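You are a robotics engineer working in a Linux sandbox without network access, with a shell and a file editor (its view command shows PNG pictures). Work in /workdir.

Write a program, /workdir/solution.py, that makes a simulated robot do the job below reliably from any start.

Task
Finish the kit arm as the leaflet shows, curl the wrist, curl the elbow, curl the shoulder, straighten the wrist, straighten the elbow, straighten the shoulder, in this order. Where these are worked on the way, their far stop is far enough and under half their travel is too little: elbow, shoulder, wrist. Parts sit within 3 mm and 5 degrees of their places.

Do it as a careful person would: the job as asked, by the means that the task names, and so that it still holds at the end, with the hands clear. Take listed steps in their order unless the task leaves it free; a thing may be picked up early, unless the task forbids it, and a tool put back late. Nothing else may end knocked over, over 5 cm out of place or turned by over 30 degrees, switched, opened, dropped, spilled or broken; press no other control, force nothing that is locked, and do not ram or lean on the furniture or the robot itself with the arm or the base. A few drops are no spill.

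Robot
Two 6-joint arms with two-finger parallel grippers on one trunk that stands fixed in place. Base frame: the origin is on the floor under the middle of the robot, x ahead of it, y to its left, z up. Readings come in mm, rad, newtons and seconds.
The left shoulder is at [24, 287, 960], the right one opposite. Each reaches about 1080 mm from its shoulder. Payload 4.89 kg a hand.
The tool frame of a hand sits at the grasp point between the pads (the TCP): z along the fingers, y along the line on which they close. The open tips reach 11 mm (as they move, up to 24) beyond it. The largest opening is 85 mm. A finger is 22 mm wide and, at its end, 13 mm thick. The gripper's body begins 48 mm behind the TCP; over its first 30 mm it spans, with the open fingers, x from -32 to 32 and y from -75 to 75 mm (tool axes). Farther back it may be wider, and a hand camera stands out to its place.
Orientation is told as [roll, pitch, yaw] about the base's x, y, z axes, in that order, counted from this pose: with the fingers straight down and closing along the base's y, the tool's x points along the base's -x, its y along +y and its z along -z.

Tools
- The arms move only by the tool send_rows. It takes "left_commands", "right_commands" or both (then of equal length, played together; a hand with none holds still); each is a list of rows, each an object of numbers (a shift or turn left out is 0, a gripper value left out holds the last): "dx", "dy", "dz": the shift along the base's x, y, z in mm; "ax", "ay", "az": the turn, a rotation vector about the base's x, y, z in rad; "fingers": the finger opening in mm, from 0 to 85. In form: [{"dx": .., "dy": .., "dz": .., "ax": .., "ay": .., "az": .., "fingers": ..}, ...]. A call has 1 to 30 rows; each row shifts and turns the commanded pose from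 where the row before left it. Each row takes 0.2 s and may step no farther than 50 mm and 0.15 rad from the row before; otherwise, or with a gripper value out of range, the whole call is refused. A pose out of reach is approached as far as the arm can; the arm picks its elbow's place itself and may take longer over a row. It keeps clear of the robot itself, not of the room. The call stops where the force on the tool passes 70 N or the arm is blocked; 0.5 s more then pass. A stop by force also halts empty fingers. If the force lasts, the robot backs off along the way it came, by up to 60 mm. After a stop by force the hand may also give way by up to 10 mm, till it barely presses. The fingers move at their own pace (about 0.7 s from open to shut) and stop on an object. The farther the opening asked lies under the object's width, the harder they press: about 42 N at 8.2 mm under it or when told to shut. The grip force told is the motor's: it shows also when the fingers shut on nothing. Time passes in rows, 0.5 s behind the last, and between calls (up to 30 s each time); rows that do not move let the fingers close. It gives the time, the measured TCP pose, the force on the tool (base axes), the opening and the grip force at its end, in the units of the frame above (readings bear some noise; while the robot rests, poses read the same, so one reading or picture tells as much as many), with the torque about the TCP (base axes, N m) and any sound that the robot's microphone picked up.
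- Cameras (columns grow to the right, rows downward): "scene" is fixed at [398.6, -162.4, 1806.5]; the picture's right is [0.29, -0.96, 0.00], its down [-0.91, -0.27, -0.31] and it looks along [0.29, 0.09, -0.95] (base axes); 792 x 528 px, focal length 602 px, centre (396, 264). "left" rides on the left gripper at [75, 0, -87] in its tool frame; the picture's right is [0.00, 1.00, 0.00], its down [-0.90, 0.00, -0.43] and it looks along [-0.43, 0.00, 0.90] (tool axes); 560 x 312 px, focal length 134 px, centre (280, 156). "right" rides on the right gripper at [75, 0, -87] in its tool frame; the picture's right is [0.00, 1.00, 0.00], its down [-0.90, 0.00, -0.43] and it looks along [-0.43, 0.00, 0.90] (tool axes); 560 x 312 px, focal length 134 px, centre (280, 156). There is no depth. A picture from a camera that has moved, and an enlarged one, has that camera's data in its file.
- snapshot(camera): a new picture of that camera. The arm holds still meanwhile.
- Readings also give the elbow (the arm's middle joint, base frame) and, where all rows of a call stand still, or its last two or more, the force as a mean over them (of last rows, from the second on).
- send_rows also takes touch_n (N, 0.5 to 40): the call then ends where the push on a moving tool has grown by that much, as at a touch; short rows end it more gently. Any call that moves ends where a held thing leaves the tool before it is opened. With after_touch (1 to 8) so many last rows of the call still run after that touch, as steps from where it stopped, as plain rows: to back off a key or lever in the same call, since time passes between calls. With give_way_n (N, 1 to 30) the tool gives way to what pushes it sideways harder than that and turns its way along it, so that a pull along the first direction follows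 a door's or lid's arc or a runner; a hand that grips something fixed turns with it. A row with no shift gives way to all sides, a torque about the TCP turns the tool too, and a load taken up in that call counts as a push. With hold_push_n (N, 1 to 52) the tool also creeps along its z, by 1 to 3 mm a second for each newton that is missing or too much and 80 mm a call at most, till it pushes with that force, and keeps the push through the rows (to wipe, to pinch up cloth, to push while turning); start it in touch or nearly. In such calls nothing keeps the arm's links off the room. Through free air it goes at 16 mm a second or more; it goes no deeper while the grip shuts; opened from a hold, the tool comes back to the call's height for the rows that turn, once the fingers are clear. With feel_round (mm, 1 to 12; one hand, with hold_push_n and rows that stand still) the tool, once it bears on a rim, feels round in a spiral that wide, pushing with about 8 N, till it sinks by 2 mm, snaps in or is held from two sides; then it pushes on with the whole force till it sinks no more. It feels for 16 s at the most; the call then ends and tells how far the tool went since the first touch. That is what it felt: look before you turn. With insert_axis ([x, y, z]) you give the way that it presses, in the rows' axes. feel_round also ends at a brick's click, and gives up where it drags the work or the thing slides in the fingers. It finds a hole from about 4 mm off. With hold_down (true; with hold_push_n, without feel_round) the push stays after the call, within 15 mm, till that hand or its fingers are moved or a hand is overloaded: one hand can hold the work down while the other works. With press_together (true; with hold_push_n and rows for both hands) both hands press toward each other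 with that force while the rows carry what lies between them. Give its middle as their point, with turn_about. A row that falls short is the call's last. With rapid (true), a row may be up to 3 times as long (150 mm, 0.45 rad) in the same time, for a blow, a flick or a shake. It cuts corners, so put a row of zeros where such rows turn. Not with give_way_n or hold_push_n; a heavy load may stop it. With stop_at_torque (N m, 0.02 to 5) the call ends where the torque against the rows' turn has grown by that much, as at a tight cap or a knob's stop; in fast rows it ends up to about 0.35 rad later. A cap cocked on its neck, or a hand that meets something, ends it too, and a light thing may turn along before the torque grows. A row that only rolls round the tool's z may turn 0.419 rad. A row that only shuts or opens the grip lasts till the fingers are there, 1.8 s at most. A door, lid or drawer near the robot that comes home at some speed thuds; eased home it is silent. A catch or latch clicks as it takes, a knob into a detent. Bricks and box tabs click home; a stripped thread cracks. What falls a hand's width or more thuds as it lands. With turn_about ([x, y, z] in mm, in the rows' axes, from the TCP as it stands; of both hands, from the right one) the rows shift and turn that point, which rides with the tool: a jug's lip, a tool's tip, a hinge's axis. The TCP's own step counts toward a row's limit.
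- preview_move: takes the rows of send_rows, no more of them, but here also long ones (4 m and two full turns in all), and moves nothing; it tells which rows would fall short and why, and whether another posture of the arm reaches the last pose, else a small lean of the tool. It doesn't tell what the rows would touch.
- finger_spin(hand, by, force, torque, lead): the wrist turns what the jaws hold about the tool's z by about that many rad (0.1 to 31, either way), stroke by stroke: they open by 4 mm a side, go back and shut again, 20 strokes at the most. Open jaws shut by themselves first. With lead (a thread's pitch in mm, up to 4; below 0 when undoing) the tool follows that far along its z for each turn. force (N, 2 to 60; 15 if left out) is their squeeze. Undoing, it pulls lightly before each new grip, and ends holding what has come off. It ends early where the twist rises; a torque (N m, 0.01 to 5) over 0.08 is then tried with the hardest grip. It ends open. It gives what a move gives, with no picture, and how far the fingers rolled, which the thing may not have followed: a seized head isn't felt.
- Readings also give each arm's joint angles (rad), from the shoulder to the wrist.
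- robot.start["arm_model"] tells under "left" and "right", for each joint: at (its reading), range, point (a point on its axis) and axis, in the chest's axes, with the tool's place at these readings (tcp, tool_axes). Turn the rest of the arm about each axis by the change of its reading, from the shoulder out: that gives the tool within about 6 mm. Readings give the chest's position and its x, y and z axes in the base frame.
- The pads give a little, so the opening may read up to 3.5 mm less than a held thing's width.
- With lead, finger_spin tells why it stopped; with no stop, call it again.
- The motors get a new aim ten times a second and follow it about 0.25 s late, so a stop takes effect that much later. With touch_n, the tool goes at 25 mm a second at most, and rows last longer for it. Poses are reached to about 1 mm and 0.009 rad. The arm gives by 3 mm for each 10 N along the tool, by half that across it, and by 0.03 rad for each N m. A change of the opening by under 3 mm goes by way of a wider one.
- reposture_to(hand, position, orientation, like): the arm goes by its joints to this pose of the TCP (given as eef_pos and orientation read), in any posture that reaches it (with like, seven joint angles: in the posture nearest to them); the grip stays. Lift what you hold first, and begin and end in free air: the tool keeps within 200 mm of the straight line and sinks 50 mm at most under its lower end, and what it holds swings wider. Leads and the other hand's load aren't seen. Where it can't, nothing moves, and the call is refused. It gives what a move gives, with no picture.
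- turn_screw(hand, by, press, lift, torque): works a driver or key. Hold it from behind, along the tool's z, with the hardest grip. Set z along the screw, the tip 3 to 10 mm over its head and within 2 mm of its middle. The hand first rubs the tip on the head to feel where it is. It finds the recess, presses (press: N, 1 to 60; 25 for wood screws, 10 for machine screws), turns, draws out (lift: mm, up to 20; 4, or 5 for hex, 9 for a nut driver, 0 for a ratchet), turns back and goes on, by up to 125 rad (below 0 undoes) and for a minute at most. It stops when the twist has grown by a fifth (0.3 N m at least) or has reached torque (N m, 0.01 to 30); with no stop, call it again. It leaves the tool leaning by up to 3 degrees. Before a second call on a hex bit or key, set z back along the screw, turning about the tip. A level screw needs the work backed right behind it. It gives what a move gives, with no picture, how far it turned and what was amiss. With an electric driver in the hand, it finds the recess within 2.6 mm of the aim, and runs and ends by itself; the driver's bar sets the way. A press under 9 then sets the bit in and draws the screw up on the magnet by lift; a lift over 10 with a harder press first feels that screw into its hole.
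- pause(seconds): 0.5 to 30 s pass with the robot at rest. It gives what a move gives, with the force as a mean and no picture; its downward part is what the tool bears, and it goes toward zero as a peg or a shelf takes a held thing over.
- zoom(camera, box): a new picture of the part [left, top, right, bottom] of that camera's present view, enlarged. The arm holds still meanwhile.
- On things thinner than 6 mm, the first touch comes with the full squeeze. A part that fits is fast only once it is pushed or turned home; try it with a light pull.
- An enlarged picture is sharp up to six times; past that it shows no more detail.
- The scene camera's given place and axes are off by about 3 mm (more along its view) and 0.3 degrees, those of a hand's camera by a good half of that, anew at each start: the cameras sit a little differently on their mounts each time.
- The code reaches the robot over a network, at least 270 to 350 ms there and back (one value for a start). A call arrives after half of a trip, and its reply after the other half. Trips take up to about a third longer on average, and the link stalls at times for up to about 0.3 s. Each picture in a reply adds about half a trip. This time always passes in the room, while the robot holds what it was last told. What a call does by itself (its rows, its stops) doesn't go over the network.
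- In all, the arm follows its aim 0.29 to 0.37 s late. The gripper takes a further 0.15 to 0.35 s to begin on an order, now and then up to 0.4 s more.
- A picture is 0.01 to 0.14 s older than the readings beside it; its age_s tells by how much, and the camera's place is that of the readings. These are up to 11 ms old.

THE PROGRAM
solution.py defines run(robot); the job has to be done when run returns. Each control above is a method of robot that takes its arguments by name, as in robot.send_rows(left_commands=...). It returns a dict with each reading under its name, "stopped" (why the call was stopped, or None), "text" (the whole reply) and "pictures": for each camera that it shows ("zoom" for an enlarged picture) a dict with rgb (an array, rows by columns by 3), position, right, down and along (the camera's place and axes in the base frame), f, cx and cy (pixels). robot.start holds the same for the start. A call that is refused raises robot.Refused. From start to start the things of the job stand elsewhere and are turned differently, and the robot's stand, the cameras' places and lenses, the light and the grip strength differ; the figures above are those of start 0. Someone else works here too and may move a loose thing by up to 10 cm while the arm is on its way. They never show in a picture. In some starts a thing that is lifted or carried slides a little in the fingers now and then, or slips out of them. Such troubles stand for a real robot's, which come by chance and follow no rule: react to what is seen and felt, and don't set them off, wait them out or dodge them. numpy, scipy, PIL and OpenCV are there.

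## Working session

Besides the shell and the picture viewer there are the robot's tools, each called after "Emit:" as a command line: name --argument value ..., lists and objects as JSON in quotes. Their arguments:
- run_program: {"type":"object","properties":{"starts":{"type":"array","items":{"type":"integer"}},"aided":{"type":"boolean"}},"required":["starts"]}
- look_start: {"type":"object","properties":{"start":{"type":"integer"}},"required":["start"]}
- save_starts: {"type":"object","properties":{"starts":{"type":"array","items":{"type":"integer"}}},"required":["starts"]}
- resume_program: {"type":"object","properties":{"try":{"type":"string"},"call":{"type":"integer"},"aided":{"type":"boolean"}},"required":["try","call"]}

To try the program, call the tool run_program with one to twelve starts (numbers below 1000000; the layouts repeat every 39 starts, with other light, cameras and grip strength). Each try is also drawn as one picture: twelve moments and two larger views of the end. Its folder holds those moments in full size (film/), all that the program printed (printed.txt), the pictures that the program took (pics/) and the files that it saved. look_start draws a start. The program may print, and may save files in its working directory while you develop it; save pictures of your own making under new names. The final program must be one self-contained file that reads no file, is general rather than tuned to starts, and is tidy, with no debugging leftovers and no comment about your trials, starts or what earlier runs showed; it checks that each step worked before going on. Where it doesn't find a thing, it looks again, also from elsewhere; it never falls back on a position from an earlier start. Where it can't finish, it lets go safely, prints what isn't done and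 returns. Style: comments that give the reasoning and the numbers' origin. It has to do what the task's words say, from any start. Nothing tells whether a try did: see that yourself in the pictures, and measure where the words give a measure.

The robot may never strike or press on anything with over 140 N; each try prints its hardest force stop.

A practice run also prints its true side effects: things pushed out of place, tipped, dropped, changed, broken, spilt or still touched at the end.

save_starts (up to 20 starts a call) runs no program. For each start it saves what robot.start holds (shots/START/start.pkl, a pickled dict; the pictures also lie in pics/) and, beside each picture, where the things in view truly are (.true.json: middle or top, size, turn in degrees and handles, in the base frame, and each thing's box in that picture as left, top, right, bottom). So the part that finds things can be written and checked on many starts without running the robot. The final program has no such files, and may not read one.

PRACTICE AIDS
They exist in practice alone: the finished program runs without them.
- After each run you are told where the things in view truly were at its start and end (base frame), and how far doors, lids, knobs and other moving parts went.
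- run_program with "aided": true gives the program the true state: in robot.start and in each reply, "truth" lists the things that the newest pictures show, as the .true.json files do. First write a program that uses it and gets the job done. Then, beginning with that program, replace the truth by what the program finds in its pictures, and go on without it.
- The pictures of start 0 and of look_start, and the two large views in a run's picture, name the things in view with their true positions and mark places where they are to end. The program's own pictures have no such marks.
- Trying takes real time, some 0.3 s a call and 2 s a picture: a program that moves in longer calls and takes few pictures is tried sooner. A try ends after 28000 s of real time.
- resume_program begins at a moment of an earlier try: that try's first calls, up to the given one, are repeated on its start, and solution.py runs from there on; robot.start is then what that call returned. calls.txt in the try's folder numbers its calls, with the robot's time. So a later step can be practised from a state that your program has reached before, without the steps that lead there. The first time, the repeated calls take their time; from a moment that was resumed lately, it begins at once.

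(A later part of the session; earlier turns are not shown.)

```bash
cd /workdir; sed -n 1,380p src/g_job.py
```

```text
# ---------------------------------------------------------------- the job

REACHABLE = (350, 1000), (-400, 400)        # where the kit is looked for, in the base frame
MAT = (-205, 100), (-275, 250)              # where its parts are laid out, in the kit frame
TABLE = (-215, 140), (-290, 400)            # and where one may roll
LEVEL = 3, 3, .3, 0, 0, 6                   # spreads for fitting a part that lies flat
ASKEW = 3, 3, 3, 8, 8, 6                    # and for one that may lean on something


class Link(Thing):
    """A link of the kit arm. widths: front to back and side to side, where it is gripped."""

    def __init__(self, name, shape, parent, height, travel, grip_height, widths):
        super().__init__(shape, shift(z=height), parent)
        self.name, self.travel, self.grip_height, self.widths = name, travel * DEG, grip_height, widths
        self.tolerance = min(self.travel / 20, 2 * DEG)      # angles are measured to about 0.5 degrees

    @property
    def angle(self):
        return math.atan2(self.pose[2, 1], self.pose[1, 1])

    @angle.setter
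    def angle(self, angle):
        self.pose = shift(*self.pose[:3, 3]) @ turn(x=angle)


class Part(Thing):
    """A loose part and its seat on a host.

    rank: how many catches hold once it and the parts before it are home; 0 if it just lies in its seat.
    entry: mm above the seat at which it is clear of the host. push: the most it is pressed with (N).
    spare: how far (mm) the fingers have to be free to go on past the seat. Below 0 they may stop short,
    for the sake of a deeper grip; the part then sinks the rest and is pressed home from above.
    top: the height at which the finger tips then bear on it, and their gap.
    """

    def __init__(self, name, shape, colour, host, seat, rank, grip_height, entry, push, spare, top, two_way=True):
        super().__init__(shape, np.eye(4))
        self.name, self.colour, self.host, self.rank, self.grip_height = name, colour, host, rank, grip_height
        self.entry, self.push, self.spare, self.top = entry, push, spare, top
        self.alike = [np.eye(4), turn(z=math.pi)] if two_way else [np.eye(4)]     # turns that change nothing
        self.seats = [seat @ same for same in self.alike]
        self.known = self.missed = False

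    def rests(self, step):
        """Ways it may lie, step degrees apart: from upright over its side or its end to upside down."""
        angles = np.arange(step, 180, step) * DEG
        turns = [np.eye(4), turn(x=math.pi)] + [turn(x=angle) for angle in angles] + [turn(y=angle) for angle in angles]
        return [lying(self.shape, pose) for pose in turns]

    def over(self, place):
        """The pose straight above that place from which, or to which, it travels."""
        height = carry(inv(self.host.root().pose) @ place, self.shape.box)[:, 2].min()
        return moved(place, [0, 0, max(CRUISE - height, self.entry + TRAVEL_ROOM)])

    def in_seat(self, distance=2.4, angle=4):
        """The task allows 3 mm and 5 degrees; the rest is left for the error of measuring."""
        return self.known and any(near(self.world(), self.host.world() @ seat, distance, angle * DEG) for seat in self.seats)


def lying(shape, pose):
    """The turned shape with its middle over the origin and its lowest corner at z = 0."""
    corners = carry(pose, shape.box)
    return moved(pose, -np.r_[corners[:, :2].mean(0), corners[:, 2].min()])


def around(point, reach):
    return (point[0] - reach, point[0] + reach), (point[1] - reach, point[1] + reach)


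class Job:
    def __init__(self, controls):
        self.robot = robot = Robot(controls)
        self.scene, self.backdrop = Camera(robot, "scene"), None       # and its first picture of the table
        self.hands = [Hand(robot, "left"), Hand(robot, "right")]
        self.hand = self.hands[0]                   # the one at work; the other is parked
        self.kit = kit = Thing(PLATE, np.eye(4))
        # Heights of the pivots and travels from stop to stop, as measured on the kit.
        shoulder = Link("shoulder", UPPER_ARM, kit, 85, 30, 40, (26.3, 45))
        elbow = Link("elbow", FOREARM, shoulder, 85, 80, 33, (19, 33))
        wrist = Link("wrist", CUP, elbow, 70, 50, 17, (29.8, 22.3))
        self.links = [shoulder, elbow, wrist]
        across = turn(z=-90 * DEG)                  # this puts the board's yellow strip at the yellow mark
        # The catches of the boards take 10 to 14 N, those on the arm up to 9.
        battery = Part("battery", BATTERY, (40, 150, 80), kit, shift(40, 105, 6.5) @ across, rank=0,
                       grip_height=16, entry=13, push=9, spare=-3, top=(19, 0))
        board = Part("servo board", BOARD, (40, 40, 40), kit, shift(-35, 105, 12.1) @ across, rank=1,
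                     grip_height=9.3, entry=10, push=24, spare=1, top=(18.7, 0), two_way=False)
        receiver = Part("receiver", RECEIVER, (180, 50, 45), board, shift(6, 0, 12.6), rank=2,
                        grip_height=9.3, entry=10, push=24, spare=-2.5, top=(15.1, 0))
        servo = Part("claw servo", SERVO, (110, 60, 170), wrist, shift(z=17.5) @ across, rank=3,
                     grip_height=21, entry=14, push=14, spare=2, top=(26, 10))
        claw = Part("claw", CLAW, (200, 200, 200), servo, shift(z=17.5), rank=4,
                    grip_height=17, entry=18, push=14, spare=2, top=(52, 12))
        self.parts = [battery, board, receiver, servo, claw]           # in the leaflet's order
        self.room = [Thing(FURNITURE, np.eye(4), kit), Thing(NEIGHBOURS, np.eye(4), kit)]
        self.moves = ([(f"curl the {link.name}", link, link.travel) for link in (wrist, elbow, shoulder)]
                      + [(f"straighten the {link.name}", link, 0.) for link in (wrist, elbow, shoulder)])
        self.moves_made = 0

    def is_fast(self, part):
        return 0 < part.rank <= self.robot.catches

    def is_home(self, part):
        return part.in_seat() and (self.is_fast(part) or not part.rank)

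    def on_arm(self, thing):
        return thing.rides_on(self.links[0])

    def seen(self, *but):
        """The things whose places are known, without what the hand holds."""
        things = [self.kit, *self.links, *(part for part in self.parts if part.known)]
        return [thing for thing in things if thing not in but and thing is not self.hand.load]

    def obstacles(self, *but):
        for part in self.parts:
            part.doubt = 0. if part.in_seat() else 3.
        # A part that is missing may yet sit on top of the kit's arm, in the way of the hands.
        ghosts = [Thing(part.shape, part.seats[0], part.host) for part in self.parts
                  if not part.known and self.on_arm(part.host) and part.host not in but]
        return self.seen(*but) + ghosts + self.room

    def choices(self):
        """Both hands with a cost, so that they do not take turns for nothing."""
        return [(.8 * (hand is not self.hand and self.hand.kit_pose is not None), hand) for hand in self.hands]

    # ------------------------------------------------------------ getting about

    def park_both(self):
        """The hands start high above everything, so they go straight apart."""
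        for hand in self.hands:
            hand.follow(sweep(hand, hand.aim, hand.park, 45))

    def way(self, stops, gaps):
        """The poses, row by row, of a clear way through the stops; or None."""
        hand, poses = self.hand, []
        load = carry(hand.load.pose, hand.load.shape.box) if hand.load else None
        if stops[1:-1] and clearance(hand, stops[1:-1], hand.gap, self.obstacles(), load).min() < TRAVEL_ROOM:
            return None
        for start, goal in zip(stops, stops[1:]):
            corners = route(hand, start, goal, gaps, self.obstacles(), load)
            if not corners:
                return None
            for a, b in zip(corners, corners[1:]):
                if not near(a, b, .01, 1e-4):
                    poses += sweep(hand, a, b, 32 if hand.load else 42) + [b]      # a still row keeps the corner
        return poses or stops[-1:]

    def travel(self, goal, fingers=None):
        hand = self.hand
        gaps = {hand.gap, fingers or hand.gap}
        ways = [self.way([hand.aim, goal], gaps)]
        low, high = sorted((hand.aim, goal), key=lambda pose: pose[2, 3])
        if hand.load and high[2, 3] - low[2, 3] > 100:       # a load is better turned where it can't fall far
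            ways.append(self.way([hand.aim, moved(high, low[:3, 3] - high[:3, 3]), goal], gaps))
        if not any(ways):
            ways = [self.way([hand.aim, hand.park, goal], gaps)]
        if not any(ways):
            raise Trouble(f"there is no clear way for the {hand.name} hand")
        hand.follow(min(filter(None, ways), key=lambda way: sum(pose[2, 3] - DESK_HEIGHT for pose in way)), fingers=fingers)

    def use(self, hand):
        if hand is not self.hand:
            self.travel(self.hand.park, 85)
            self.hand = hand
        if hand.kit_pose is None:
            self.survey()
        self.kit.pose = hand.kit_pose                # a single picture may shift it by 3 mm along its line of sight

    def stand_before(self, point, distance, heading=0., lean=0., same_hand=False, away=0.):
        """Brings a camera to where it sees the point (kit frame), and returns that camera."""
        heading += math.atan2(self.kit.pose[1, 0], self.kit.pose[0, 0])
        options = []
        for extra, hand in [(0, self.hand)] if same_hand else self.choices():
            if found := vantage(hand, carry(self.kit.pose, point), distance, heading, lean, self.obstacles(), away):
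                options.append((found[0] + 2.5 * extra, hand, found[1]))
        if not options:
            raise Trouble("no camera can be brought there")
        _, hand, pose = min(options, key=lambda option: option[0])
        if not same_hand:
            self.use(hand)
        self.travel(pose, 85)
        return hand.camera

    # ------------------------------------------------------------ finding things

    def find_kit(self):
        """Looks for the kit with the scene camera, and failing that with those of the hands."""
        frame, kit = shift(z=DESK_HEIGHT), self.kit
        corners = [(x, y, DESK_HEIGHT) for x, y in itertools.product(*REACHABLE)]
        views = [hand.camera.look(corners) for hand in self.hands]
        self.park_both()
        for view in [self.scene.look(corners, 60)] + views:
            results = []
            for _, kit.pose in scan([view], frame, REACHABLE, PLATE, [np.eye(4)], (200, 160, 100), cell=3.)[:4]:
                results.append((fit(self.seen(), [view], {kit: (10, 10, 10, 0, 0, 4)}, reach=9), kit.pose))
            share, kit.pose = max(results, key=lambda result: result[0])
            if share > .5:
                return
        raise Trouble("the kit is not to be seen")

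    def survey(self):
        """Measures the kit and the mount of the working hand's camera together, from three sides.

        The fingers are in the pictures too, and have the last word on where the camera sits.
        """
        hand, kit, views = self.hand, self.kit, []
        fingers = Thing(finger_ends(85), np.eye(4), hand, screened=False)
        for distance, heading in (300, 0), (190, 70 * DEG), (190, -70 * DEG):
            camera = self.stand_before([-10, 85, 10], distance, heading, same_hand=True)
            views.append(camera.look(carry(kit.pose, block(0, 75, 160, 170, 6, 18))))
            if len(views) == 1:                      # the scene camera leaves the kit up to 10 mm off
                offsets = itertools.product(range(-12, 13, 3), repeat=2)
                choose(kit, [kit.pose @ shift(x, y) for x, y in offsets], views, [kit], self.seen())
            views.append(camera.look(fingers.corners(), 4))
            free = {kit: (5, 5, 5, 0, 0, 1), camera: (2, 2, 4, .2, .2, .1), fingers: (.7, .7, .2, 0, 0, 0)}
            share = fit([kit, fingers], views, free, self.seen(), reach=3.5)
            camera.pose, fingers.pose = inv(fingers.pose) @ camera.pose, np.eye(4)
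        if share < .45:
            raise Trouble("the kit does not look as it should")
        hand.kit_pose = kit.pose

    def cover(self, camera, area):
        """Enlarged pictures of the area (kit frame) and of what sticks out of it, some 200 mm square each."""
        cuts = [np.linspace(low - 35, high + 35, math.ceil((high - low + 70) / 210) + 1) for low, high in area]
        return [camera.look(carry(self.kit.pose, [(x, y, 10) for x in xs for y in ys]), 5)
                for xs in zip(cuts[0], cuts[0][1:]) for ys in zip(cuts[1], cuts[1][1:])]

    def search(self, part, views, area, rests, spreads=LEVEL, floor=0., keep=8):
        """The likely places of the part as (merit, pose in the kit frame), best first.

        The merit adds the scan's score to the fit's support: over 1 for the part, mostly under 0.85 for others.
        """
        frame, others, found = self.kit.pose @ shift(z=floor), self.seen(part), []
        for score, pose in scan(views, frame, area, part.shape, rests, part.colour, others)[:keep]:
            view = min(views, key=lambda view: view.off_centre(carry(pose, part.shape.middle)))
            share, match = fit_loose(part.shape, pose, [view], spreads, others)
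            found.append((score + share, inv(self.kit.pose) @ match.world()))
        return sorted(found, key=lambda match: -match[0])

    def table_picture(self):
        return self.scene.look(carry(self.kit.pose, [(x, y, 0) for x, y in itertools.product(*TABLE)]), 40)

    def take_stock(self):
        """Finds all parts, so that none is knocked over while another is fetched."""
        self.backdrop, views = self.table_picture(), self.cover(self.scene, MAT)
        for part in self.parts:
            merit, pose = self.search(part, views, MAT, [np.eye(4)])[0]
            if merit > 1.:
                part.pose, part.parent, part.known = pose, self.kit, True
        for part in self.parts:
            if not part.known:
                with contextlib.suppress(Trouble):   # it is looked for again when its turn comes
                    self.locate(part)

    def changed_areas(self):
        """The places on the table that the scene camera shows otherwise than at first, with pictures of them."""
        self.travel(self.hand.park, 85)
        spots = carry(inv(self.kit.pose), changes(self.backdrop, self.table_picture(), self.kit.pose[2, 3] + 10))
        areas = [around(spot, 25) for spot in spots if all(low < at < high for at, (low, high) in zip(spot, TABLE))]
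        return [(self.cover(self.scene, area), area) for area in areas[:14]]

    def outlooks(self, part):
        """Lists of pictures and the areas that they show, from ever other sides."""
        yield self.changed_areas()
        if part.parent:
            last = carry(inv(self.kit.pose), part.world()[:3, 3])
            area = np.clip(around(last, 130), np.array(TABLE)[:, :1], np.array(TABLE)[:, 1:])
            yield [(self.cover(self.stand_before([*area.mean(1), 0], 400), area), area)]
        for y, heading in (0, 0), (120, -50 * DEG), (-120, 50 * DEG):
            yield [(self.cover(self.stand_before([-50, y, 0], 480, heading), TABLE), TABLE)]

    def suspects(self, part):
        """Places (kit frame) where the part may lie: from each outlook, the three likeliest that are new."""
        places = []
        for outlook in self.outlooks(part):
            matches = [match for views, area in outlook
                       for match in self.search(part, views, area, part.rests(90), (3, 3, 5, 3, 3, 6), keep=5)]
            most = len(places) + 3
            for merit, pose in sorted(matches, key=lambda match: -match[0]):
                place = carry(pose, part.shape.middle)
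                if merit > .6 and len(places) < most and all(norm(place - other) > 20 for other in places):
                    places.append(place)
                    yield place

    def locate(self, part):
        """Finds a part that may lie anywhere and anyhow.

        In lengths of the part, its weight is mostly over 3.5, and that of something else mostly under 2.5.
        """
        part.known, places, size = False, zip(self.suspects(part), itertools.repeat(0.)), norm(part.shape.size)
        seat = carry(inv(self.kit.pose) @ part.host.world() @ part.seats[0], part.shape.middle)
        if part.parent and norm(carry(inv(self.kit.pose) @ part.world(), part.shape.middle) - seat) < 40:
            if self.check_seat(part, self.stand_before(seat, 230)):
                return
            places = itertools.chain([(seat, seat[2] - part.shape.middle[2])], places)
        best = 0., None
        for place, floor in places:
            best = max(best, self.inspect(part, place, floor), key=lambda result: result[0])
            if best[0] > 3.5 * size:
                break
        if best[0] < 2.5 * size:
            raise Trouble(f"the {part.name} is not to be seen")
        part.pose, part.parent, part.known = best[1], self.kit, True
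        if part.in_seat(7, 12):
            part.attach(part.host)

    def inspect(self, part, place, floor):
        """Looks for the part closely at that place, from two sides. Returns a weight and a pose (kit frame)."""
        def guesses(rests, spreads, most):
            found = [(*match, first, second) for first, second in (views, views[::-1]) for rest in rests
                     for match in self.search(part, [first], around(place, 30), [rest], spreads, floor, keep=2)]
            return [guess[1:] for guess in sorted(found, key=lambda guess: -guess[0])[:most]]

        views = [self.stand_before(place, 230, heading * DEG, same_hand=away > 0, away=away)
                 .look([carry(self.kit.pose, place)], 55) for heading, away in ((-35, 0), (45, 70))]
        level, askew = guesses(part.rests(90), LEVEL, 6), guesses(part.rests(30), ASKEW, 14)
        seat = inv(self.kit.pose) @ part.host.world() @ part.seats[0]
        if norm(carry(seat, part.shape.middle) - place) < 30:        # its walls hide the part's outline from the search
            level.append((seat, *views))
            askew += [(seat @ shift(z=abs(lean) / 5) @ turn(*axis * lean * DEG), *views)      # caught on a rim
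                      for axis in np.eye(2) for lean in (-18, -9, 9, 18)]
        results = [self.weigh(part, *guess, LEVEL) for guess in level] + [self.weigh(part, *guess, ASKEW) for guess in askew]
        weight, pose = max(results, key=lambda result: result[0])
        return weight, inv(self.kit.pose) @ pose

    def weigh(self, part, guess, first, second, spreads):
        """Fits a guess from one picture to two. Returns its weight, in mm of edges beyond chance, and the pose."""
        views, others, match = [first, second.loosened()], self.seen(part), Thing(part.shape, self.kit.pose @ guess)
        # It may lie on the plate or on something else; the second picture tells how far along the first one's sight.
        sight = first.eye()[:3, 3] - carry(match.pose, part.shape.middle)
        heights = (0, 6.5) if spreads is LEVEL else range(-3, 25, 3)
        choose(match, [moved(match.pose, up * sight / sight[2]) for up in heights], views, [match], others)
        _, match = fit_loose(part.shape, match.pose, views, spreads, others, [views[1].camera])
        share, length = self.proof(part, match, views)
        # Chance bears out some 0.4 of the edges. Most parts lie level, and what hovers over all else,
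        # or sinks into it, can't be.
        gap = min(thing.shape.distance(carry(inv(thing.world()), match.corners()), np.zeros(64)).min()
                  for thing in others + self.room[:1])
        return length * (share - .4 + .08 * (spreads is LEVEL) - .04 * max(gap - 2, -gap - 4, 0)), match.world()

    def proof(self, part, match, views):
        """The share of the match's edges that the pictures bear out (none in the wrong colours), and their length."""
        others = self.seen(part)
        found = find_edges([match], views, others, .4)
        length = sum(edges.lengths.sum() for edges in found) + 10
        # The neighbours have parts of the same shapes in other colours, the sheet has red arrows, and only its
        # white marks tell a part from itself turned over. Black and white depend too much on the shade.
        body, marks = np.transpose([coloured(match, part.colour, view, others) for view in views])
        if np.ptp(part.colour) and (body.max() < .33 or marks.mean() > .35):
            return 0., length
        return borne(found, .3, faint_too=True) / length, length     # the black board hardly shows on a grey mat

    def confirm(self, part):
        """Measures the part from just above its grip, and tells whether it is still there."""
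        views, before = [self.hand.camera.look(part.corners(), 14)], inv(self.kit.pose) @ part.world()
        corners = carry(before, part.shape.box)
        area, floor = around(corners.mean(0), 10), corners[:, 2].min()
        _, found = self.search(part, views, area, [lying(part.shape, before)], floor=floor)[0]
        spreads = LEVEL if abs(before[2, :3]).max() > .999 else ASKEW
        matches = [fit_loose(part.shape, self.kit.pose @ pose, views, spreads, self.seen(part))[1]
                   for pose in (before, found)]
        shares = [self.proof(part, match, views)[0] for match in matches]
        # If it has been missed and found again since, it is this picture that shows it badly.
        part.known = max(shares) > .5 or part.missed
        part.missed = not part.known
        if part.known:                               # from low down, the search may turn it end for end
            pose = inv(self.kit.pose) @ matches[int(shares[1] > max(shares[0] + .2, .5))].world()
            part.pose, part.parent = nearest([pose @ same for same in part.alike], before), self.kit
        return part.known

    def freedom(self, host):
        """How far the kit and the joints under the host may be off when they are seen again."""
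        free = {link: (0, 0, 0, 1.5, 0, 0) for link in self.links if host.rides_on(link)}
        return {self.kit: (.6, .6, 0, 0, 0, .15), **free}

    def check_seat(self, part, camera):
        """Measures the part at its seat, and tells whether it is there."""
```

```bash
cd /workdir; sed -n 380,740p src/g_job.py
```

```text
        """Measures the part at its seat, and tells whether it is there."""
        seat = nearest(part.seats, inv(part.host.world()) @ part.world())
        part.pose, part.parent = seat, part.host
        # A catch leaves it little play, but may take hold a mm early.
        play = (.3, .3, 1, .5, .5, .3) if self.is_fast(part) else (1, 1, 1, 2, 2, 2)
        views = [camera.look(part.corners(), 18)]
        share = fit([part, *self.seen(part)], views, {part: play, **self.freedom(part)})
        part.known = share > .4 and evidence(part, views, self.seen(part)) > .15
        if self.is_fast(part):
            part.pose = seat
        return part.known

    def measure_arm(self):
        """Measures the three joints from the front, where their angles show best."""
        riders = [thing for thing in self.seen() if self.on_arm(thing)]
        points = np.vstack([thing.corners() for thing in riders])
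        middle = carry(inv(self.kit.pose), (points.min(0) + points.max(0)) / 2)
        camera = self.stand_before(middle, 300, lean=45 * DEG)
        views = [camera.look(np.vstack([thing.corners() for thing in things]), 20)
                 for things in (riders[:2], riders[1:])]
        for link in self.links:                      # from the foot up, since each carries the next
            poses = [shift(*link.pose[:3, 3]) @ turn(x=angle) for angle in np.arange(0, link.travel + .02, 2 * DEG)]
            own = [link] if link is not self.links[-1] else riders[2:]
            choose(link, poses, views, own, [self.kit])
            fit(own, views, {link: (0, 0, 0, 2, 0, 0)}, [self.kit])
        if fit(riders + [self.kit], views, self.freedom(self.links[-1])) < .35:
            raise Trouble("the kit's arm does not look as it should")

    # ------------------------------------------------------------ handling the parts

    def free_places(self, part, attitudes, drop=0.):
        """Goals (cost, pose) on the mat, or drop mm over it, with the part turned in one of these ways."""
        here = carry(inv(self.kit.pose), part.world()[:3, 3])
        spots = [(-135, y, drop) for y in range(-210, 181, 65)] + [(x, -180, drop) for x in (-55, 20)]
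        spots = [spot for spot in spots if all(
            thing.shape.distance(carry(inv(thing.world()) @ self.kit.pose, [spot]), np.zeros(1))[0] > 48
            for thing in self.seen(part))]
        # Near the robot both arms can come from straight above.
        spots.sort(key=lambda spot: norm(here - spot) + 2 * max(norm(carry(self.kit.pose, spot)[:2]) - 650, 0))
        # Lying as it will sit, it can be gripped as its seat asks.
        return [(k / 4 + abs(angle + 90) / 90,
                 self.kit.pose @ shift(*spot) @ turn(z=angle * DEG) @ lying(part.shape, attitude))
                for k, spot in enumerate(spots[:3]) for angle in range(-270, 90, 45) for attitude in attitudes]

    def way_stations(self, part):
        """Lists of goals on the mat from which the part is better gripped than where it lies, the best first.

        The table lets the hand swing through some 110 degrees. So a part that is upside down is only leant
        so far over that it tips upright by itself. If it is let go just over the mat, the hand gets further.
        """
        here = part.world()
        yield self.free_places(part, [np.eye(4)])
        if here[2, 2] < .9:
            yield self.free_places(part, [np.eye(4)], 5)
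        for lean, drop in ((55, 5), (65, 5), (65, 18), (78, 5)) if here[2, 2] < -.4 else ():
            yield self.free_places(part, [turn(*axis * lean * DEG) for axis in np.r_[np.eye(2), -np.eye(2)]], drop)
        yield self.free_places(part, [here], 1)

    def plan(self, part):
        """A grip and where it takes the part: to its seat (told too) or else to a better place on the mat.

        A part that has toppled is first set upright, since a slanting grip on its corner bears little pressing.
        """
        hands, things = self.choices(), self.obstacles(part)
        seats = [(0, part.host.world() @ seat @ shift(z=-part.spare)) for seat in part.seats]
        for slack in (12, 7) if part.world()[2, 2] > .9 else ():
            if plan := plan_transfer(hands, part, firm_grips(part), seats, things, slack, 62 * DEG):
                return (*plan, next(seat for seat, (_, goal) in zip(part.seats, seats) if goal is plan[1]))
        for goals, slack in itertools.product(self.way_stations(part), (12, 7)):
            if plan := plan_transfer(hands, part, any_grips(part.shape), goals, things, slack, 76 * DEG):
                return (*plan, None)
        part.known = False                           # perhaps it was measured wrongly
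        raise Trouble(f"there is no way to grip the {part.name}")

    def approach(self, part):
        """Brings the open hand before a grip on the part, and returns the plan for it."""
        for _ in range(5):
            grip, goal, seat = self.plan(part)
            planned = part.world()
            self.use(grip.hand)
            if near(planned, part.world(), 2, 4 * DEG):      # a hand's first survey may move the kit
                self.travel(planned @ grip.pose @ BACK, grip.opening)
                if not self.confirm(part):
                    raise Trouble(f"the {part.name} is no longer where it was")
                if near(planned, part.world(), 2.5, 5 * DEG):
                    return grip, goal, seat
        raise Trouble(f"the {part.name} looks different each time")

    def pick_up(self, part, grip):
        hand, tool = self.hand, part.world() @ grip.pose
        part.known = False                           # till it is safely in the hand
        hand.follow(line(hand.aim, tool @ shift(z=-40), 10) + line(tool @ shift(z=-40), tool @ shift(z=-3), 5), touch_n=6)
        hand.settle(tool)
        hand.set_fingers(0)
        if abs(hand.gap - grip.width) > 3:           # the pads give a little
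            hand.set_fingers(grip.opening)
            raise Trouble(f"the fingers did not close on the {part.name}")
        # The pads square and centre the part; along them it stays where the hand met it.
        part.pose, part.parent = moved(inv(grip.pose), (inv(hand.pose) @ tool)[:3, 3] * [1, 0, 1]), hand
        part.known, hand.load, hand.opening = True, part, grip.opening
        seated = part.in_seat()
        stopped = hand.send(line(hand.aim, part.over(part.world()) @ inv(part.pose), 5), touch_n=8)
        held_down = bool(stopped) and seated and hand.holds()          # it withstands a light pull
        if part.rank:
            self.robot.catches = part.rank if held_down else min(self.robot.catches, part.rank - 1)
        if stopped:
            self.let_go()
            part.attach(part.host if held_down else self.kit)
            part.known = held_down
            raise Trouble(f"the {part.name} did not come up")

    def measure_load(self, part):
        """Measures the held part, which may have slid down, and its host in one picture."""
        hand = self.hand
        if hand.gap < 4:
            raise Trouble(f"the {part.name} is no longer in the fingers")
        views = [hand.camera.look(np.vstack([part.corners(), (part.host.world() @ part.seats[0])[:3, 3]]), 20)]
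        pads = Thing(None, shift(z=tip_reach(hand.gap) - 5), hand)
        part.attach(pads)
        slides = np.arange(-2, 14, 2)
        choose(pads, [moved(pads.pose, -down * hand.pose[2, :3]) for down in slides], views, [part], self.seen(),
               .005 * abs(slides))
        share = fit([part, *self.seen()], views, {pads: (.7, .3, 2, .5, .7, .5), **self.freedom(part.host)})
        part.attach(hand)
        if share < .35:
            raise Trouble(f"the {part.name} does not hang in the fingers as it should")

    def press(self, part, up, depth):
        """Lowers the hand in steps of 3 mm (6 N when it bears) till the part is fast or its force is reached."""
        hand = self.hand
        tare, lowest = hand.force, hand.pose[:3, 3] @ up - depth
        for _ in range(16):
            hand.send(line(hand.aim, moved(hand.aim, -min(3, hand.pose[:3, 3] @ up - lowest) * up), 1.5))
            push = (hand.force - tare) @ up
            if self.is_fast(part) or push > part.push or hand.pose[:3, 3] @ up < lowest + .5:
                break
        if push > 6:
            hand.send([moved(hand.aim, (push - 3) / 2 * up)])          # the arm gives 1 mm for 2 N

    def lower_in(self, part, seat):
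        """Lowers the held part into its seat, and tells whether it is so far in that it can be let go."""
        def height():
            return (inv(seat) @ part.world())[2, 3]

        hand, up, lowest = self.hand, seat[:3, 2], -8 if part.rank else -part.spare
        self.press(part, up, height() - lowest)
        if not self.is_fast(part) and height() > 4.5 and not self.on_arm(part.host):
            # It stands on a rim. The kit's joints would give way to this search; the plate does not.
            hand.send([hand.aim] * 3, hold_push_n=10, feel_round=2, insert_axis=[*map(float, -up)])
            hand.aim = hand.pose
        return self.is_fast(part) or height() < 4.5

    def insert(self, part, seat):
        """A part that is in is never pulled back: if it jams, it takes its host along."""
        def above(height):
            return part.host.world() @ seat @ shift(z=height) @ inv(part.pose)

        hand = self.hand
        self.travel(part.over(part.host.world() @ seat @ shift(z=-part.spare)) @ inv(part.pose))
        # The arm may stray by 2 mm on the way down, so the same aim is worth a second try. What the
        # camera tells least well lies along the tool's x, so further tries go aside that way.
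        for aside in 0, 0, 1.5, -1.5:
            if not near(hand.aim, above(part.entry + TRAVEL_ROOM), 3, DEG):
                hand.go(above(part.entry + TRAVEL_ROOM), stride=6)
            self.measure_load(part)
            goal = moved(above(part.entry), aside * hand.pose[:3, 0] * [1, 1, 0])
            hand.go(goal, stride=5)
            hand.settle(goal)
            if self.lower_in(part, part.host.world() @ seat):
                self.let_go()
                if not self.check_seat(part, hand.camera):
                    raise Trouble(f"the {part.name} does not sit in its place")
                return
        hand.go(above(part.entry + TRAVEL_ROOM), stride=6)
        raise Trouble(f"the {part.name} does not go in")

    def push_home(self, part):
        """Presses on a part that sits loose in its seat. Free of the grip, it finds its own way in."""
        part = [other for other in self.parts if other.known and other.rides_on(part)][-1]      # or on what it carries
        grip = plan_push(self.choices(), part, self.obstacles(part))
        if not grip:
            return
        self.use(hand := grip.hand)
        self.travel(part.world() @ grip.pose @ BACK, grip.opening)
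        before, start, up = (part.pose, part.parent, True), hand.aim, part.host.world()[:3, 2]
        if not self.check_seat(part, hand.camera):   # it lies beside its seat, and has to be picked up
            part.pose, part.parent, part.known = before
            return
        above = moved(part.world() @ grip.pose, 6 * up)
        hand.go(above, stride=7, fingers=grip.width)
        hand.settle(above)
        self.press(part, up, 14)
        hand.follow(line(hand.aim, above, 6) + line(above, start, 15))
        hand.set_fingers(grip.opening)
        if not self.check_seat(part, hand.camera):
            raise Trouble(f"the {part.name} does not sit in its place")

    def set_down(self, part, goal):
        """The table is felt for from 16 mm up, since the part may have slid down in the fingers."""
        hand, tool = self.hand, goal @ inv(part.pose)
        self.travel(part.over(goal) @ inv(part.pose))
        hand.go(moved(tool, [0, 0, 16]), stride=10)
        hand.send(line(hand.aim, moved(tool, [0, 0, -4]), 1.5), touch_n=2.5)
        self.let_go()
        part.pose = inv(self.kit.pose) @ goal
        part.pose[2, 3] = 0
        part.known = goal[2, 2] > .99                # otherwise it may have tipped over

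    def let_go(self):
        hand = self.hand
        hand.load.attach(self.kit)
        hand.load = None
        hand.set_fingers(hand.opening)
        hand.go(hand.aim @ BACK, stride=15)

    def free_hand(self):
        """After trouble: sets down what the hand still holds, and gets it clear."""
        hand, part = self.hand, self.hand.load
        if part and hand.holds():
            for _, goal in sorted(self.free_places(part, [np.eye(4)]), key=lambda place: place[0]):
                tool = goal @ inv(part.pose)
                if clearance(hand, [tool, tool @ BACK], hand.opening, self.obstacles()).min() > -1:
                    try:
                        return self.set_down(part, goal)
                    except Trouble as trouble:
                        print(trouble)
                        break
        if hand.load:
            if hand.holds():                         # it is put on whatever lies under it
                hand.send(line(hand.aim, moved(hand.aim, [0, 0, self.kit.pose[2, 3] - hand.aim[2, 3]]), 4), touch_n=3)
                hand.set_fingers(hand.opening)
            part.attach(self.kit)
            part.known, hand.load = False, None
        if clearance(hand, hand.aim, hand.gap, self.obstacles())[0] < 2 * TRAVEL_ROOM:
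            hand.send(line(hand.aim, hand.aim @ BACK, 15), touch_n=15)

    # ------------------------------------------------------------ the steps

    def advance(self, part):
        """Takes a part one step nearer to its place."""
        if not part.known:
            return self.locate(part)
        if part.in_seat(7, 12):
            self.push_home(part)
        if not self.is_home(part):
            grip, goal, seat = self.approach(part)
            self.pick_up(part, grip)
            self.set_down(part, goal) if seat is None else self.insert(part, seat)

    def check_parts(self):
        """Looks at all seats once more, and tells whether all parts are home."""
        battery, board, receiver, servo, claw = self.parts
        camera = self.stand_before([0, 105, 15], 230)
        for part in battery, board, receiver:
            self.check_seat(part, camera)
        self.straighten()
        if not self.check_seat(claw, self.hand.camera):      # the claw hides most of the servo
            self.check_seat(servo, self.hand.camera)
        for part in reversed(self.parts):
            if not part.known:                       # one picture may mislead
                self.locate(part)
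        return all(map(self.is_home, self.parts))

    def assemble(self):
        """Fits the parts in the leaflet's order, and goes back to any that has come loose."""
        troubles, upset = Counter(), False
        for _ in range(80):
            part = next(itertools.filterfalse(self.is_home, self.parts), None)
            try:
                if not part:
                    if self.check_parts():
                        return
                elif upset and self.on_arm(part.host):       # the kit's arm may have been pushed
                    upset = False
                    self.straighten()
                else:
                    upset = False
                    self.advance(part)
            except Trouble as trouble:
                print(trouble)
                self.free_hand()
                upset = True
                troubles[str(trouble)] += 1
                if troubles[str(trouble)] > 4:
                    break
        raise Trouble("the kit could not be finished")

    def swing(self, link, goal):
        """Grips the link and leads it round its pivot, as far toward the goal as one grip allows."""
        plan = plan_bend(self.choices(), link, goal, self.obstacles())
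        if not plan:
            raise Trouble(f"there is no way to grip the {link.name}")
        (hand, grip, width, opening), angle = plan
        self.use(hand)
        pivot = link.world()
        self.travel(pivot @ grip @ BACK, opening)
        hand.go(pivot @ grip, stride=6, touch_n=5)
        hand.settle(pivot @ grip)
        hand.set_fingers(width - 5)                  # about 25 N
        try:
            if abs(hand.gap - width) > 4:
                raise Trouble(f"the fingers did not close on the {link.name}")
            held, by = inv(pivot) @ hand.aim, angle - link.angle
            by += math.copysign(OVERSHOOT, by) * (angle == goal)
            steps = np.linspace(0, by, math.ceil(abs(by) / (3.5 * DEG)) + 1)[1:]
            hand.send([pivot @ turn(x=step) @ held for step in steps], touch_n=18)
            link.angle = angle
        finally:
            hand.set_fingers(opening)
        hand.go(link.world() @ grip @ BACK, stride=12)

    def bend(self, link, goal):
        for _ in range(6):
            try:
                self.swing(link, goal)
            except Trouble as trouble:
                print(trouble)
                self.free_hand()
            self.measure_arm()
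            if abs(link.angle - goal) < link.tolerance:
                return
        if abs(link.angle - goal) > .15 * link.travel:
            raise Trouble(f"the {link.name} stands at {link.angle / DEG:.0f} degrees")

    def straighten(self):
        """Measures the kit's arm, and puts back any joint that has been pushed out of line."""
        self.measure_arm()
        for link in reversed(self.links):
            if link.angle > link.tolerance + .5 * DEG:
                self.bend(link, 0.)

    def work(self):
        self.find_kit()
        self.take_stock()
        for _ in range(2):                           # once more if a part has come off on the way
            self.moves_made = 0
            self.assemble()
            for _, link, goal in self.moves:
                self.bend(link, goal)
                self.moves_made += 1
            if self.check_parts():
                return

    def left_to_do(self):
        return ([f"fit the {part.name}" for part in self.parts if not self.is_home(part)]
                + [name for name, _, _ in self.moves[self.moves_made:]])


def run(robot):
    job = Job(robot)
    for step in job.work, job.free_hand, lambda: job.travel(job.hand.park, 85):
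        try:
            step()
        except Trouble as trouble:
            print(f"stopped: {trouble}")
    print("not done: " + ", ".join(job.left_to_do()) if job.left_to_do() else "done")
```

```bash
cd /workdir; cat src/c_vision.py
```

```text
# ---------------------------------------------------------------- measuring in pictures

class Camera(Thing):
    """The fixed camera, or one that rides on a hand. Fitting corrects its pose."""

    def __init__(self, robot, name, hand=None):
        self.robot, self.name, self.lens = robot, name, robot.start["pictures"][name]
        place = shift(*self.lens["position"])
        axes = np.array([self.lens[axis] for axis in ("right", "down", "along")])
        place[:3, :3] = Rotation.from_matrix(axes.T).as_matrix()
        # The places told with later pictures are not used: they lie up to 2 mm beside the hand's readings.
        super().__init__(None, inv(hand.pose) @ place if hand else place, hand)

    def look(self, points, margin=0.):
        """An enlarged picture that holds the points, with margin mm around them."""
        local = carry(inv(self.world()), points)
        depth = local[:, 2:].clip(20)
        size, focal = np.array(self.lens["rgb"].shape[1::-1], float), self.lens["f"]
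        low, high = ([self.lens["cx"], self.lens["cy"]] + pick(focal * (local[:, :2] + pad) / depth, 0)
                     for pick, pad in ((np.min, -margin), (np.max, margin)))
        half = size / 2 * ((high - low) / size).max().clip(1 / 6, 1)     # sharp up to six times
        middle = ((low + high) / 2).clip(half, size - half)
        box = [*map(float, middle - half), *map(float, middle + half)]
        return View(self.robot.call("zoom", camera=self.name, box=box)["pictures"]["zoom"], self)


class View:
    """A picture, with its camera and with where that camera's hand was when it was taken."""

    def __init__(self, picture, camera):
        self.rgb, self.camera, hand = picture["rgb"], camera, camera.parent
        self.focal, self.centre = picture["f"], np.array([picture["cx"], picture["cy"]])
        self.tool = hand.pose if hand else None
        self.screens = [Thing(hand_screen(hand.gap), hand.pose)] if hand else []
        # The power lifts the edges of dark parts; the blur takes the grain off.
        self.smooth = cv2.GaussianBlur(255 * (self.rgb.astype(np.float32) / 255) ** .8, (0, 0), .7)

    def eye(self):
        return self.camera.world(self)

    def loosened(self):
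        """The same picture with a camera of its own, which a fit may move without moving the real one."""
        view = copy.copy(self)
        view.camera = Thing(None, self.eye())
        return view

    def project(self, points):
        """Pixels and depths of points of the base frame."""
        local = carry(inv(self.eye()), points)
        depth = np.maximum(local[..., 2], 1.)
        return self.centre + self.focal * local[..., :2] / depth[..., None], depth

    def holds(self, pixels, border=4):
        return ((pixels > border) & (pixels < np.array(self.rgb.shape[1::-1]) - border)).all(-1)

    def off_centre(self, point):
        return abs(self.project(point)[0] / self.rgb.shape[1::-1] - .5).max()

    def edge_near(self, pixels, normals, reach):
        """Offset along each normal to the best edge within reach (pixels), and that edge's contrast."""
        steps = np.arange(-math.ceil(reach) - 2, math.ceil(reach) + 2.1, .5)
        profile = 0
        for aside in (-1.5, 0, 1.5):
            at = pixels[:, None] + steps[:, None] * normals[:, None] + aside * normals[:, None, ::-1] * [-1, 1]
            profile = profile + cv2.remap(self.smooth, (at - .5).astype(np.float32), None, cv2.INTER_CUBIC,
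                                          borderMode=cv2.BORDER_REPLICATE) / 3
        slope = norm(profile[:, 2:] - profile[:, :-2], axis=2)
        before, here, after, steps = slope[:, :-2], slope[:, 1:-1], slope[:, 2:], steps[2:-2]
        merit = here * ((here > before) & (here >= after)) * np.exp(-.85 * (steps / reach) ** 2)
        best = np.arange(len(pixels)), merit.argmax(1)
        bulge = np.minimum(before[best] - 2 * here[best] + after[best], -1e-6)
        offset = steps[best[1]] + np.clip(.25 * (before[best] - after[best]) / bulge, -.25, .25)
        return offset, np.where(merit[best] > 0, here[best], 0)


class Edges:
    """The edges of one thing that a view should show, each paired with the nearest edge in the picture."""

    def __init__(self, thing, view, others, reach):
        self.thing, self.view = thing, view
        shape, pose, eye = thing.shape, thing.world(view), view.eye()
        points = carry(pose, shape.points)
        pixels, depth = view.project(points)
        seen = view.holds(pixels) & (depth > 20) & shape.edges_seen(carry(inv(pose), eye[:3, 3]))
        for other in others + (view.screens if thing.screened else []):
            if other is not thing and seen.any():
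                back = inv(other.world(view))
                seen[seen] = ~other.shape.hides(carry(back, eye[:3, 3]), carry(back, points[seen]))
        self.count = int(seen.sum())
        if not self.count:
            return
        self.points, pixels, depth = points[seen], pixels[seen], depth[seen]
        along = view.project(self.points + .01 * shape.tangents[seen] @ pose[:3, :3].T)[0] - pixels
        self.normals = along[:, ::-1] * [1, -1] / (norm(along, axis=1)[:, None] + 1e-12)
        self.scale = view.focal / np.median(depth)                    # pixels per mm
        self.reach = max(1.5, reach * self.scale)
        self.offsets, contrast = view.edge_near(pixels, self.normals, self.reach)
        self.lengths = shape.weights[seen]
        self.trust = contrast ** 2 / (contrast ** 2 + 12 ** 2)        # grain reaches about 5 grey levels
        slant = ((pixels - view.centre) * self.normals).sum(1, keepdims=True)
        self.slopes = np.hstack([self.normals * view.focal, -slant]) @ eye[:3, :3].T / depth[:, None]

    def rates(self, free):
        """Pixels that each edge moves along its normal, per shift and turn of a thing about its own axes."""
        sign = int(self.thing.rides_on(free)) - int(self.view.camera is free)
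        pose = free.world(self.view)
        spin = np.cross(self.points - pose[:3, 3], self.slopes)
        return sign * np.hstack([self.slopes @ pose[:3, :3], spin @ pose[:3, :3]])


def find_edges(things, views, others, reach):
    found = [Edges(thing, view, [*things, *others], reach) for view in views for thing in things]
    return [edges for edges in found if edges.count]


def borne(found, within, faint_too=False):
    """The length of the edges that the pictures bear out within so many mm (or a pixel)."""
    return sum((e.lengths * (e.trust > .2 if faint_too else e.trust) * (abs(e.offsets) < max(1, within * e.scale))).sum()
               for e in found)


def support(found, within):
    return borne(found, within) / (sum(e.lengths.sum() for e in found) + 10)


def evidence(thing, views, others):
    """How many more edges are borne out with the thing than without it, as a share of its own.

    Its edges may well coincide with those of what it covers, so its own support alone can mislead.
    """
    both, without = (find_edges(things, views, [], .4) for things in ([thing, *others], others))
    return (borne(both, .3) - borne(without, .3)) / (sum(e.lengths.sum() for e in both if e.thing is thing) + 10)


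def choose(thing, poses, views, things, others=(), costs=0.):
    """Puts the thing at that one of the poses where the edges of all things are best borne out."""
    def merit(pose):
        thing.pose = pose
        found = find_edges(things, views, others, 2.)
        return support(found, .7) + support(found, 1.5)

    thing.pose = poses[np.argmax(np.array([merit(pose) for pose in poses]) - costs)]


def fit(things, views, free, others=(), reach=2.):
    """Moves the free things until the edges of all things lie on those in the pictures.

    free tells for a thing or camera how far it may be off, along (mm) and about (degrees) its own
    axes; 0 holds it. The others only hide edges. reach (mm) is how far edges are looked for at first.
    Returns the support of the first thing: 0.5 to 0.85 where it is there, under 0.4 where it is not.
    """
    stiffness = 1 / (np.concatenate([np.multiply(s, [1, 1, 1, DEG, DEG, DEG]) for s in free.values()]) + 1e-6) ** 2
    gone = np.zeros(len(stiffness))
    for reach in [reach * .7 ** k for k in range(12) if reach * .7 ** k > .4] + [.4, .4]:
        found = find_edges(things, views, others, reach)
        if not found:
            break
        rates = np.vstack([np.hstack([edges.rates(thing) for thing in free]) for edges in found])
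        offsets = np.concatenate([edges.offsets for edges in found])
        weights = np.concatenate([edges.trust * edges.lengths for edges in found])
        slack = np.concatenate([np.full(edges.count, max(.5, edges.reach / 4)) for edges in found])
        step = np.zeros_like(gone)
        for _ in range(6):
            # Cauchy weights let edges that belong to something else fall out. Neighbouring
            # samples err together, so ten of them count as one.
            weighted = rates.T * (weights / (slack ** 2 + (offsets - rates @ step) ** 2) / 10)
            step = np.linalg.solve(weighted @ rates + np.diag(stiffness), weighted @ offsets - stiffness * gone)
        gone += step
        for thing, (x, y, z, *spin) in zip(free, step.reshape(-1, 6)):
            thing.pose = thing.pose @ shift(x, y, z) @ turn(*spin)
    return support([edges for edges in found if edges.thing is things[0]], .3)


def fit_loose(shape, pose, views, spreads, others, cameras=()):
    """Fits a loose shape, with spreads about level axes through its middle. Returns its support and the thing."""
    pivot = Thing(None, shift(*carry(pose, shape.middle)))
    thing = Thing(shape, inv(pivot.pose) @ pose, pivot)
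    # From one posture of the arm to the next, its readings err by about 1 mm.
    return fit([thing], views, {pivot: spreads, **dict.fromkeys(cameras, (.7, .7, 0, 0, 0, 0))}, others, 3), thing
```

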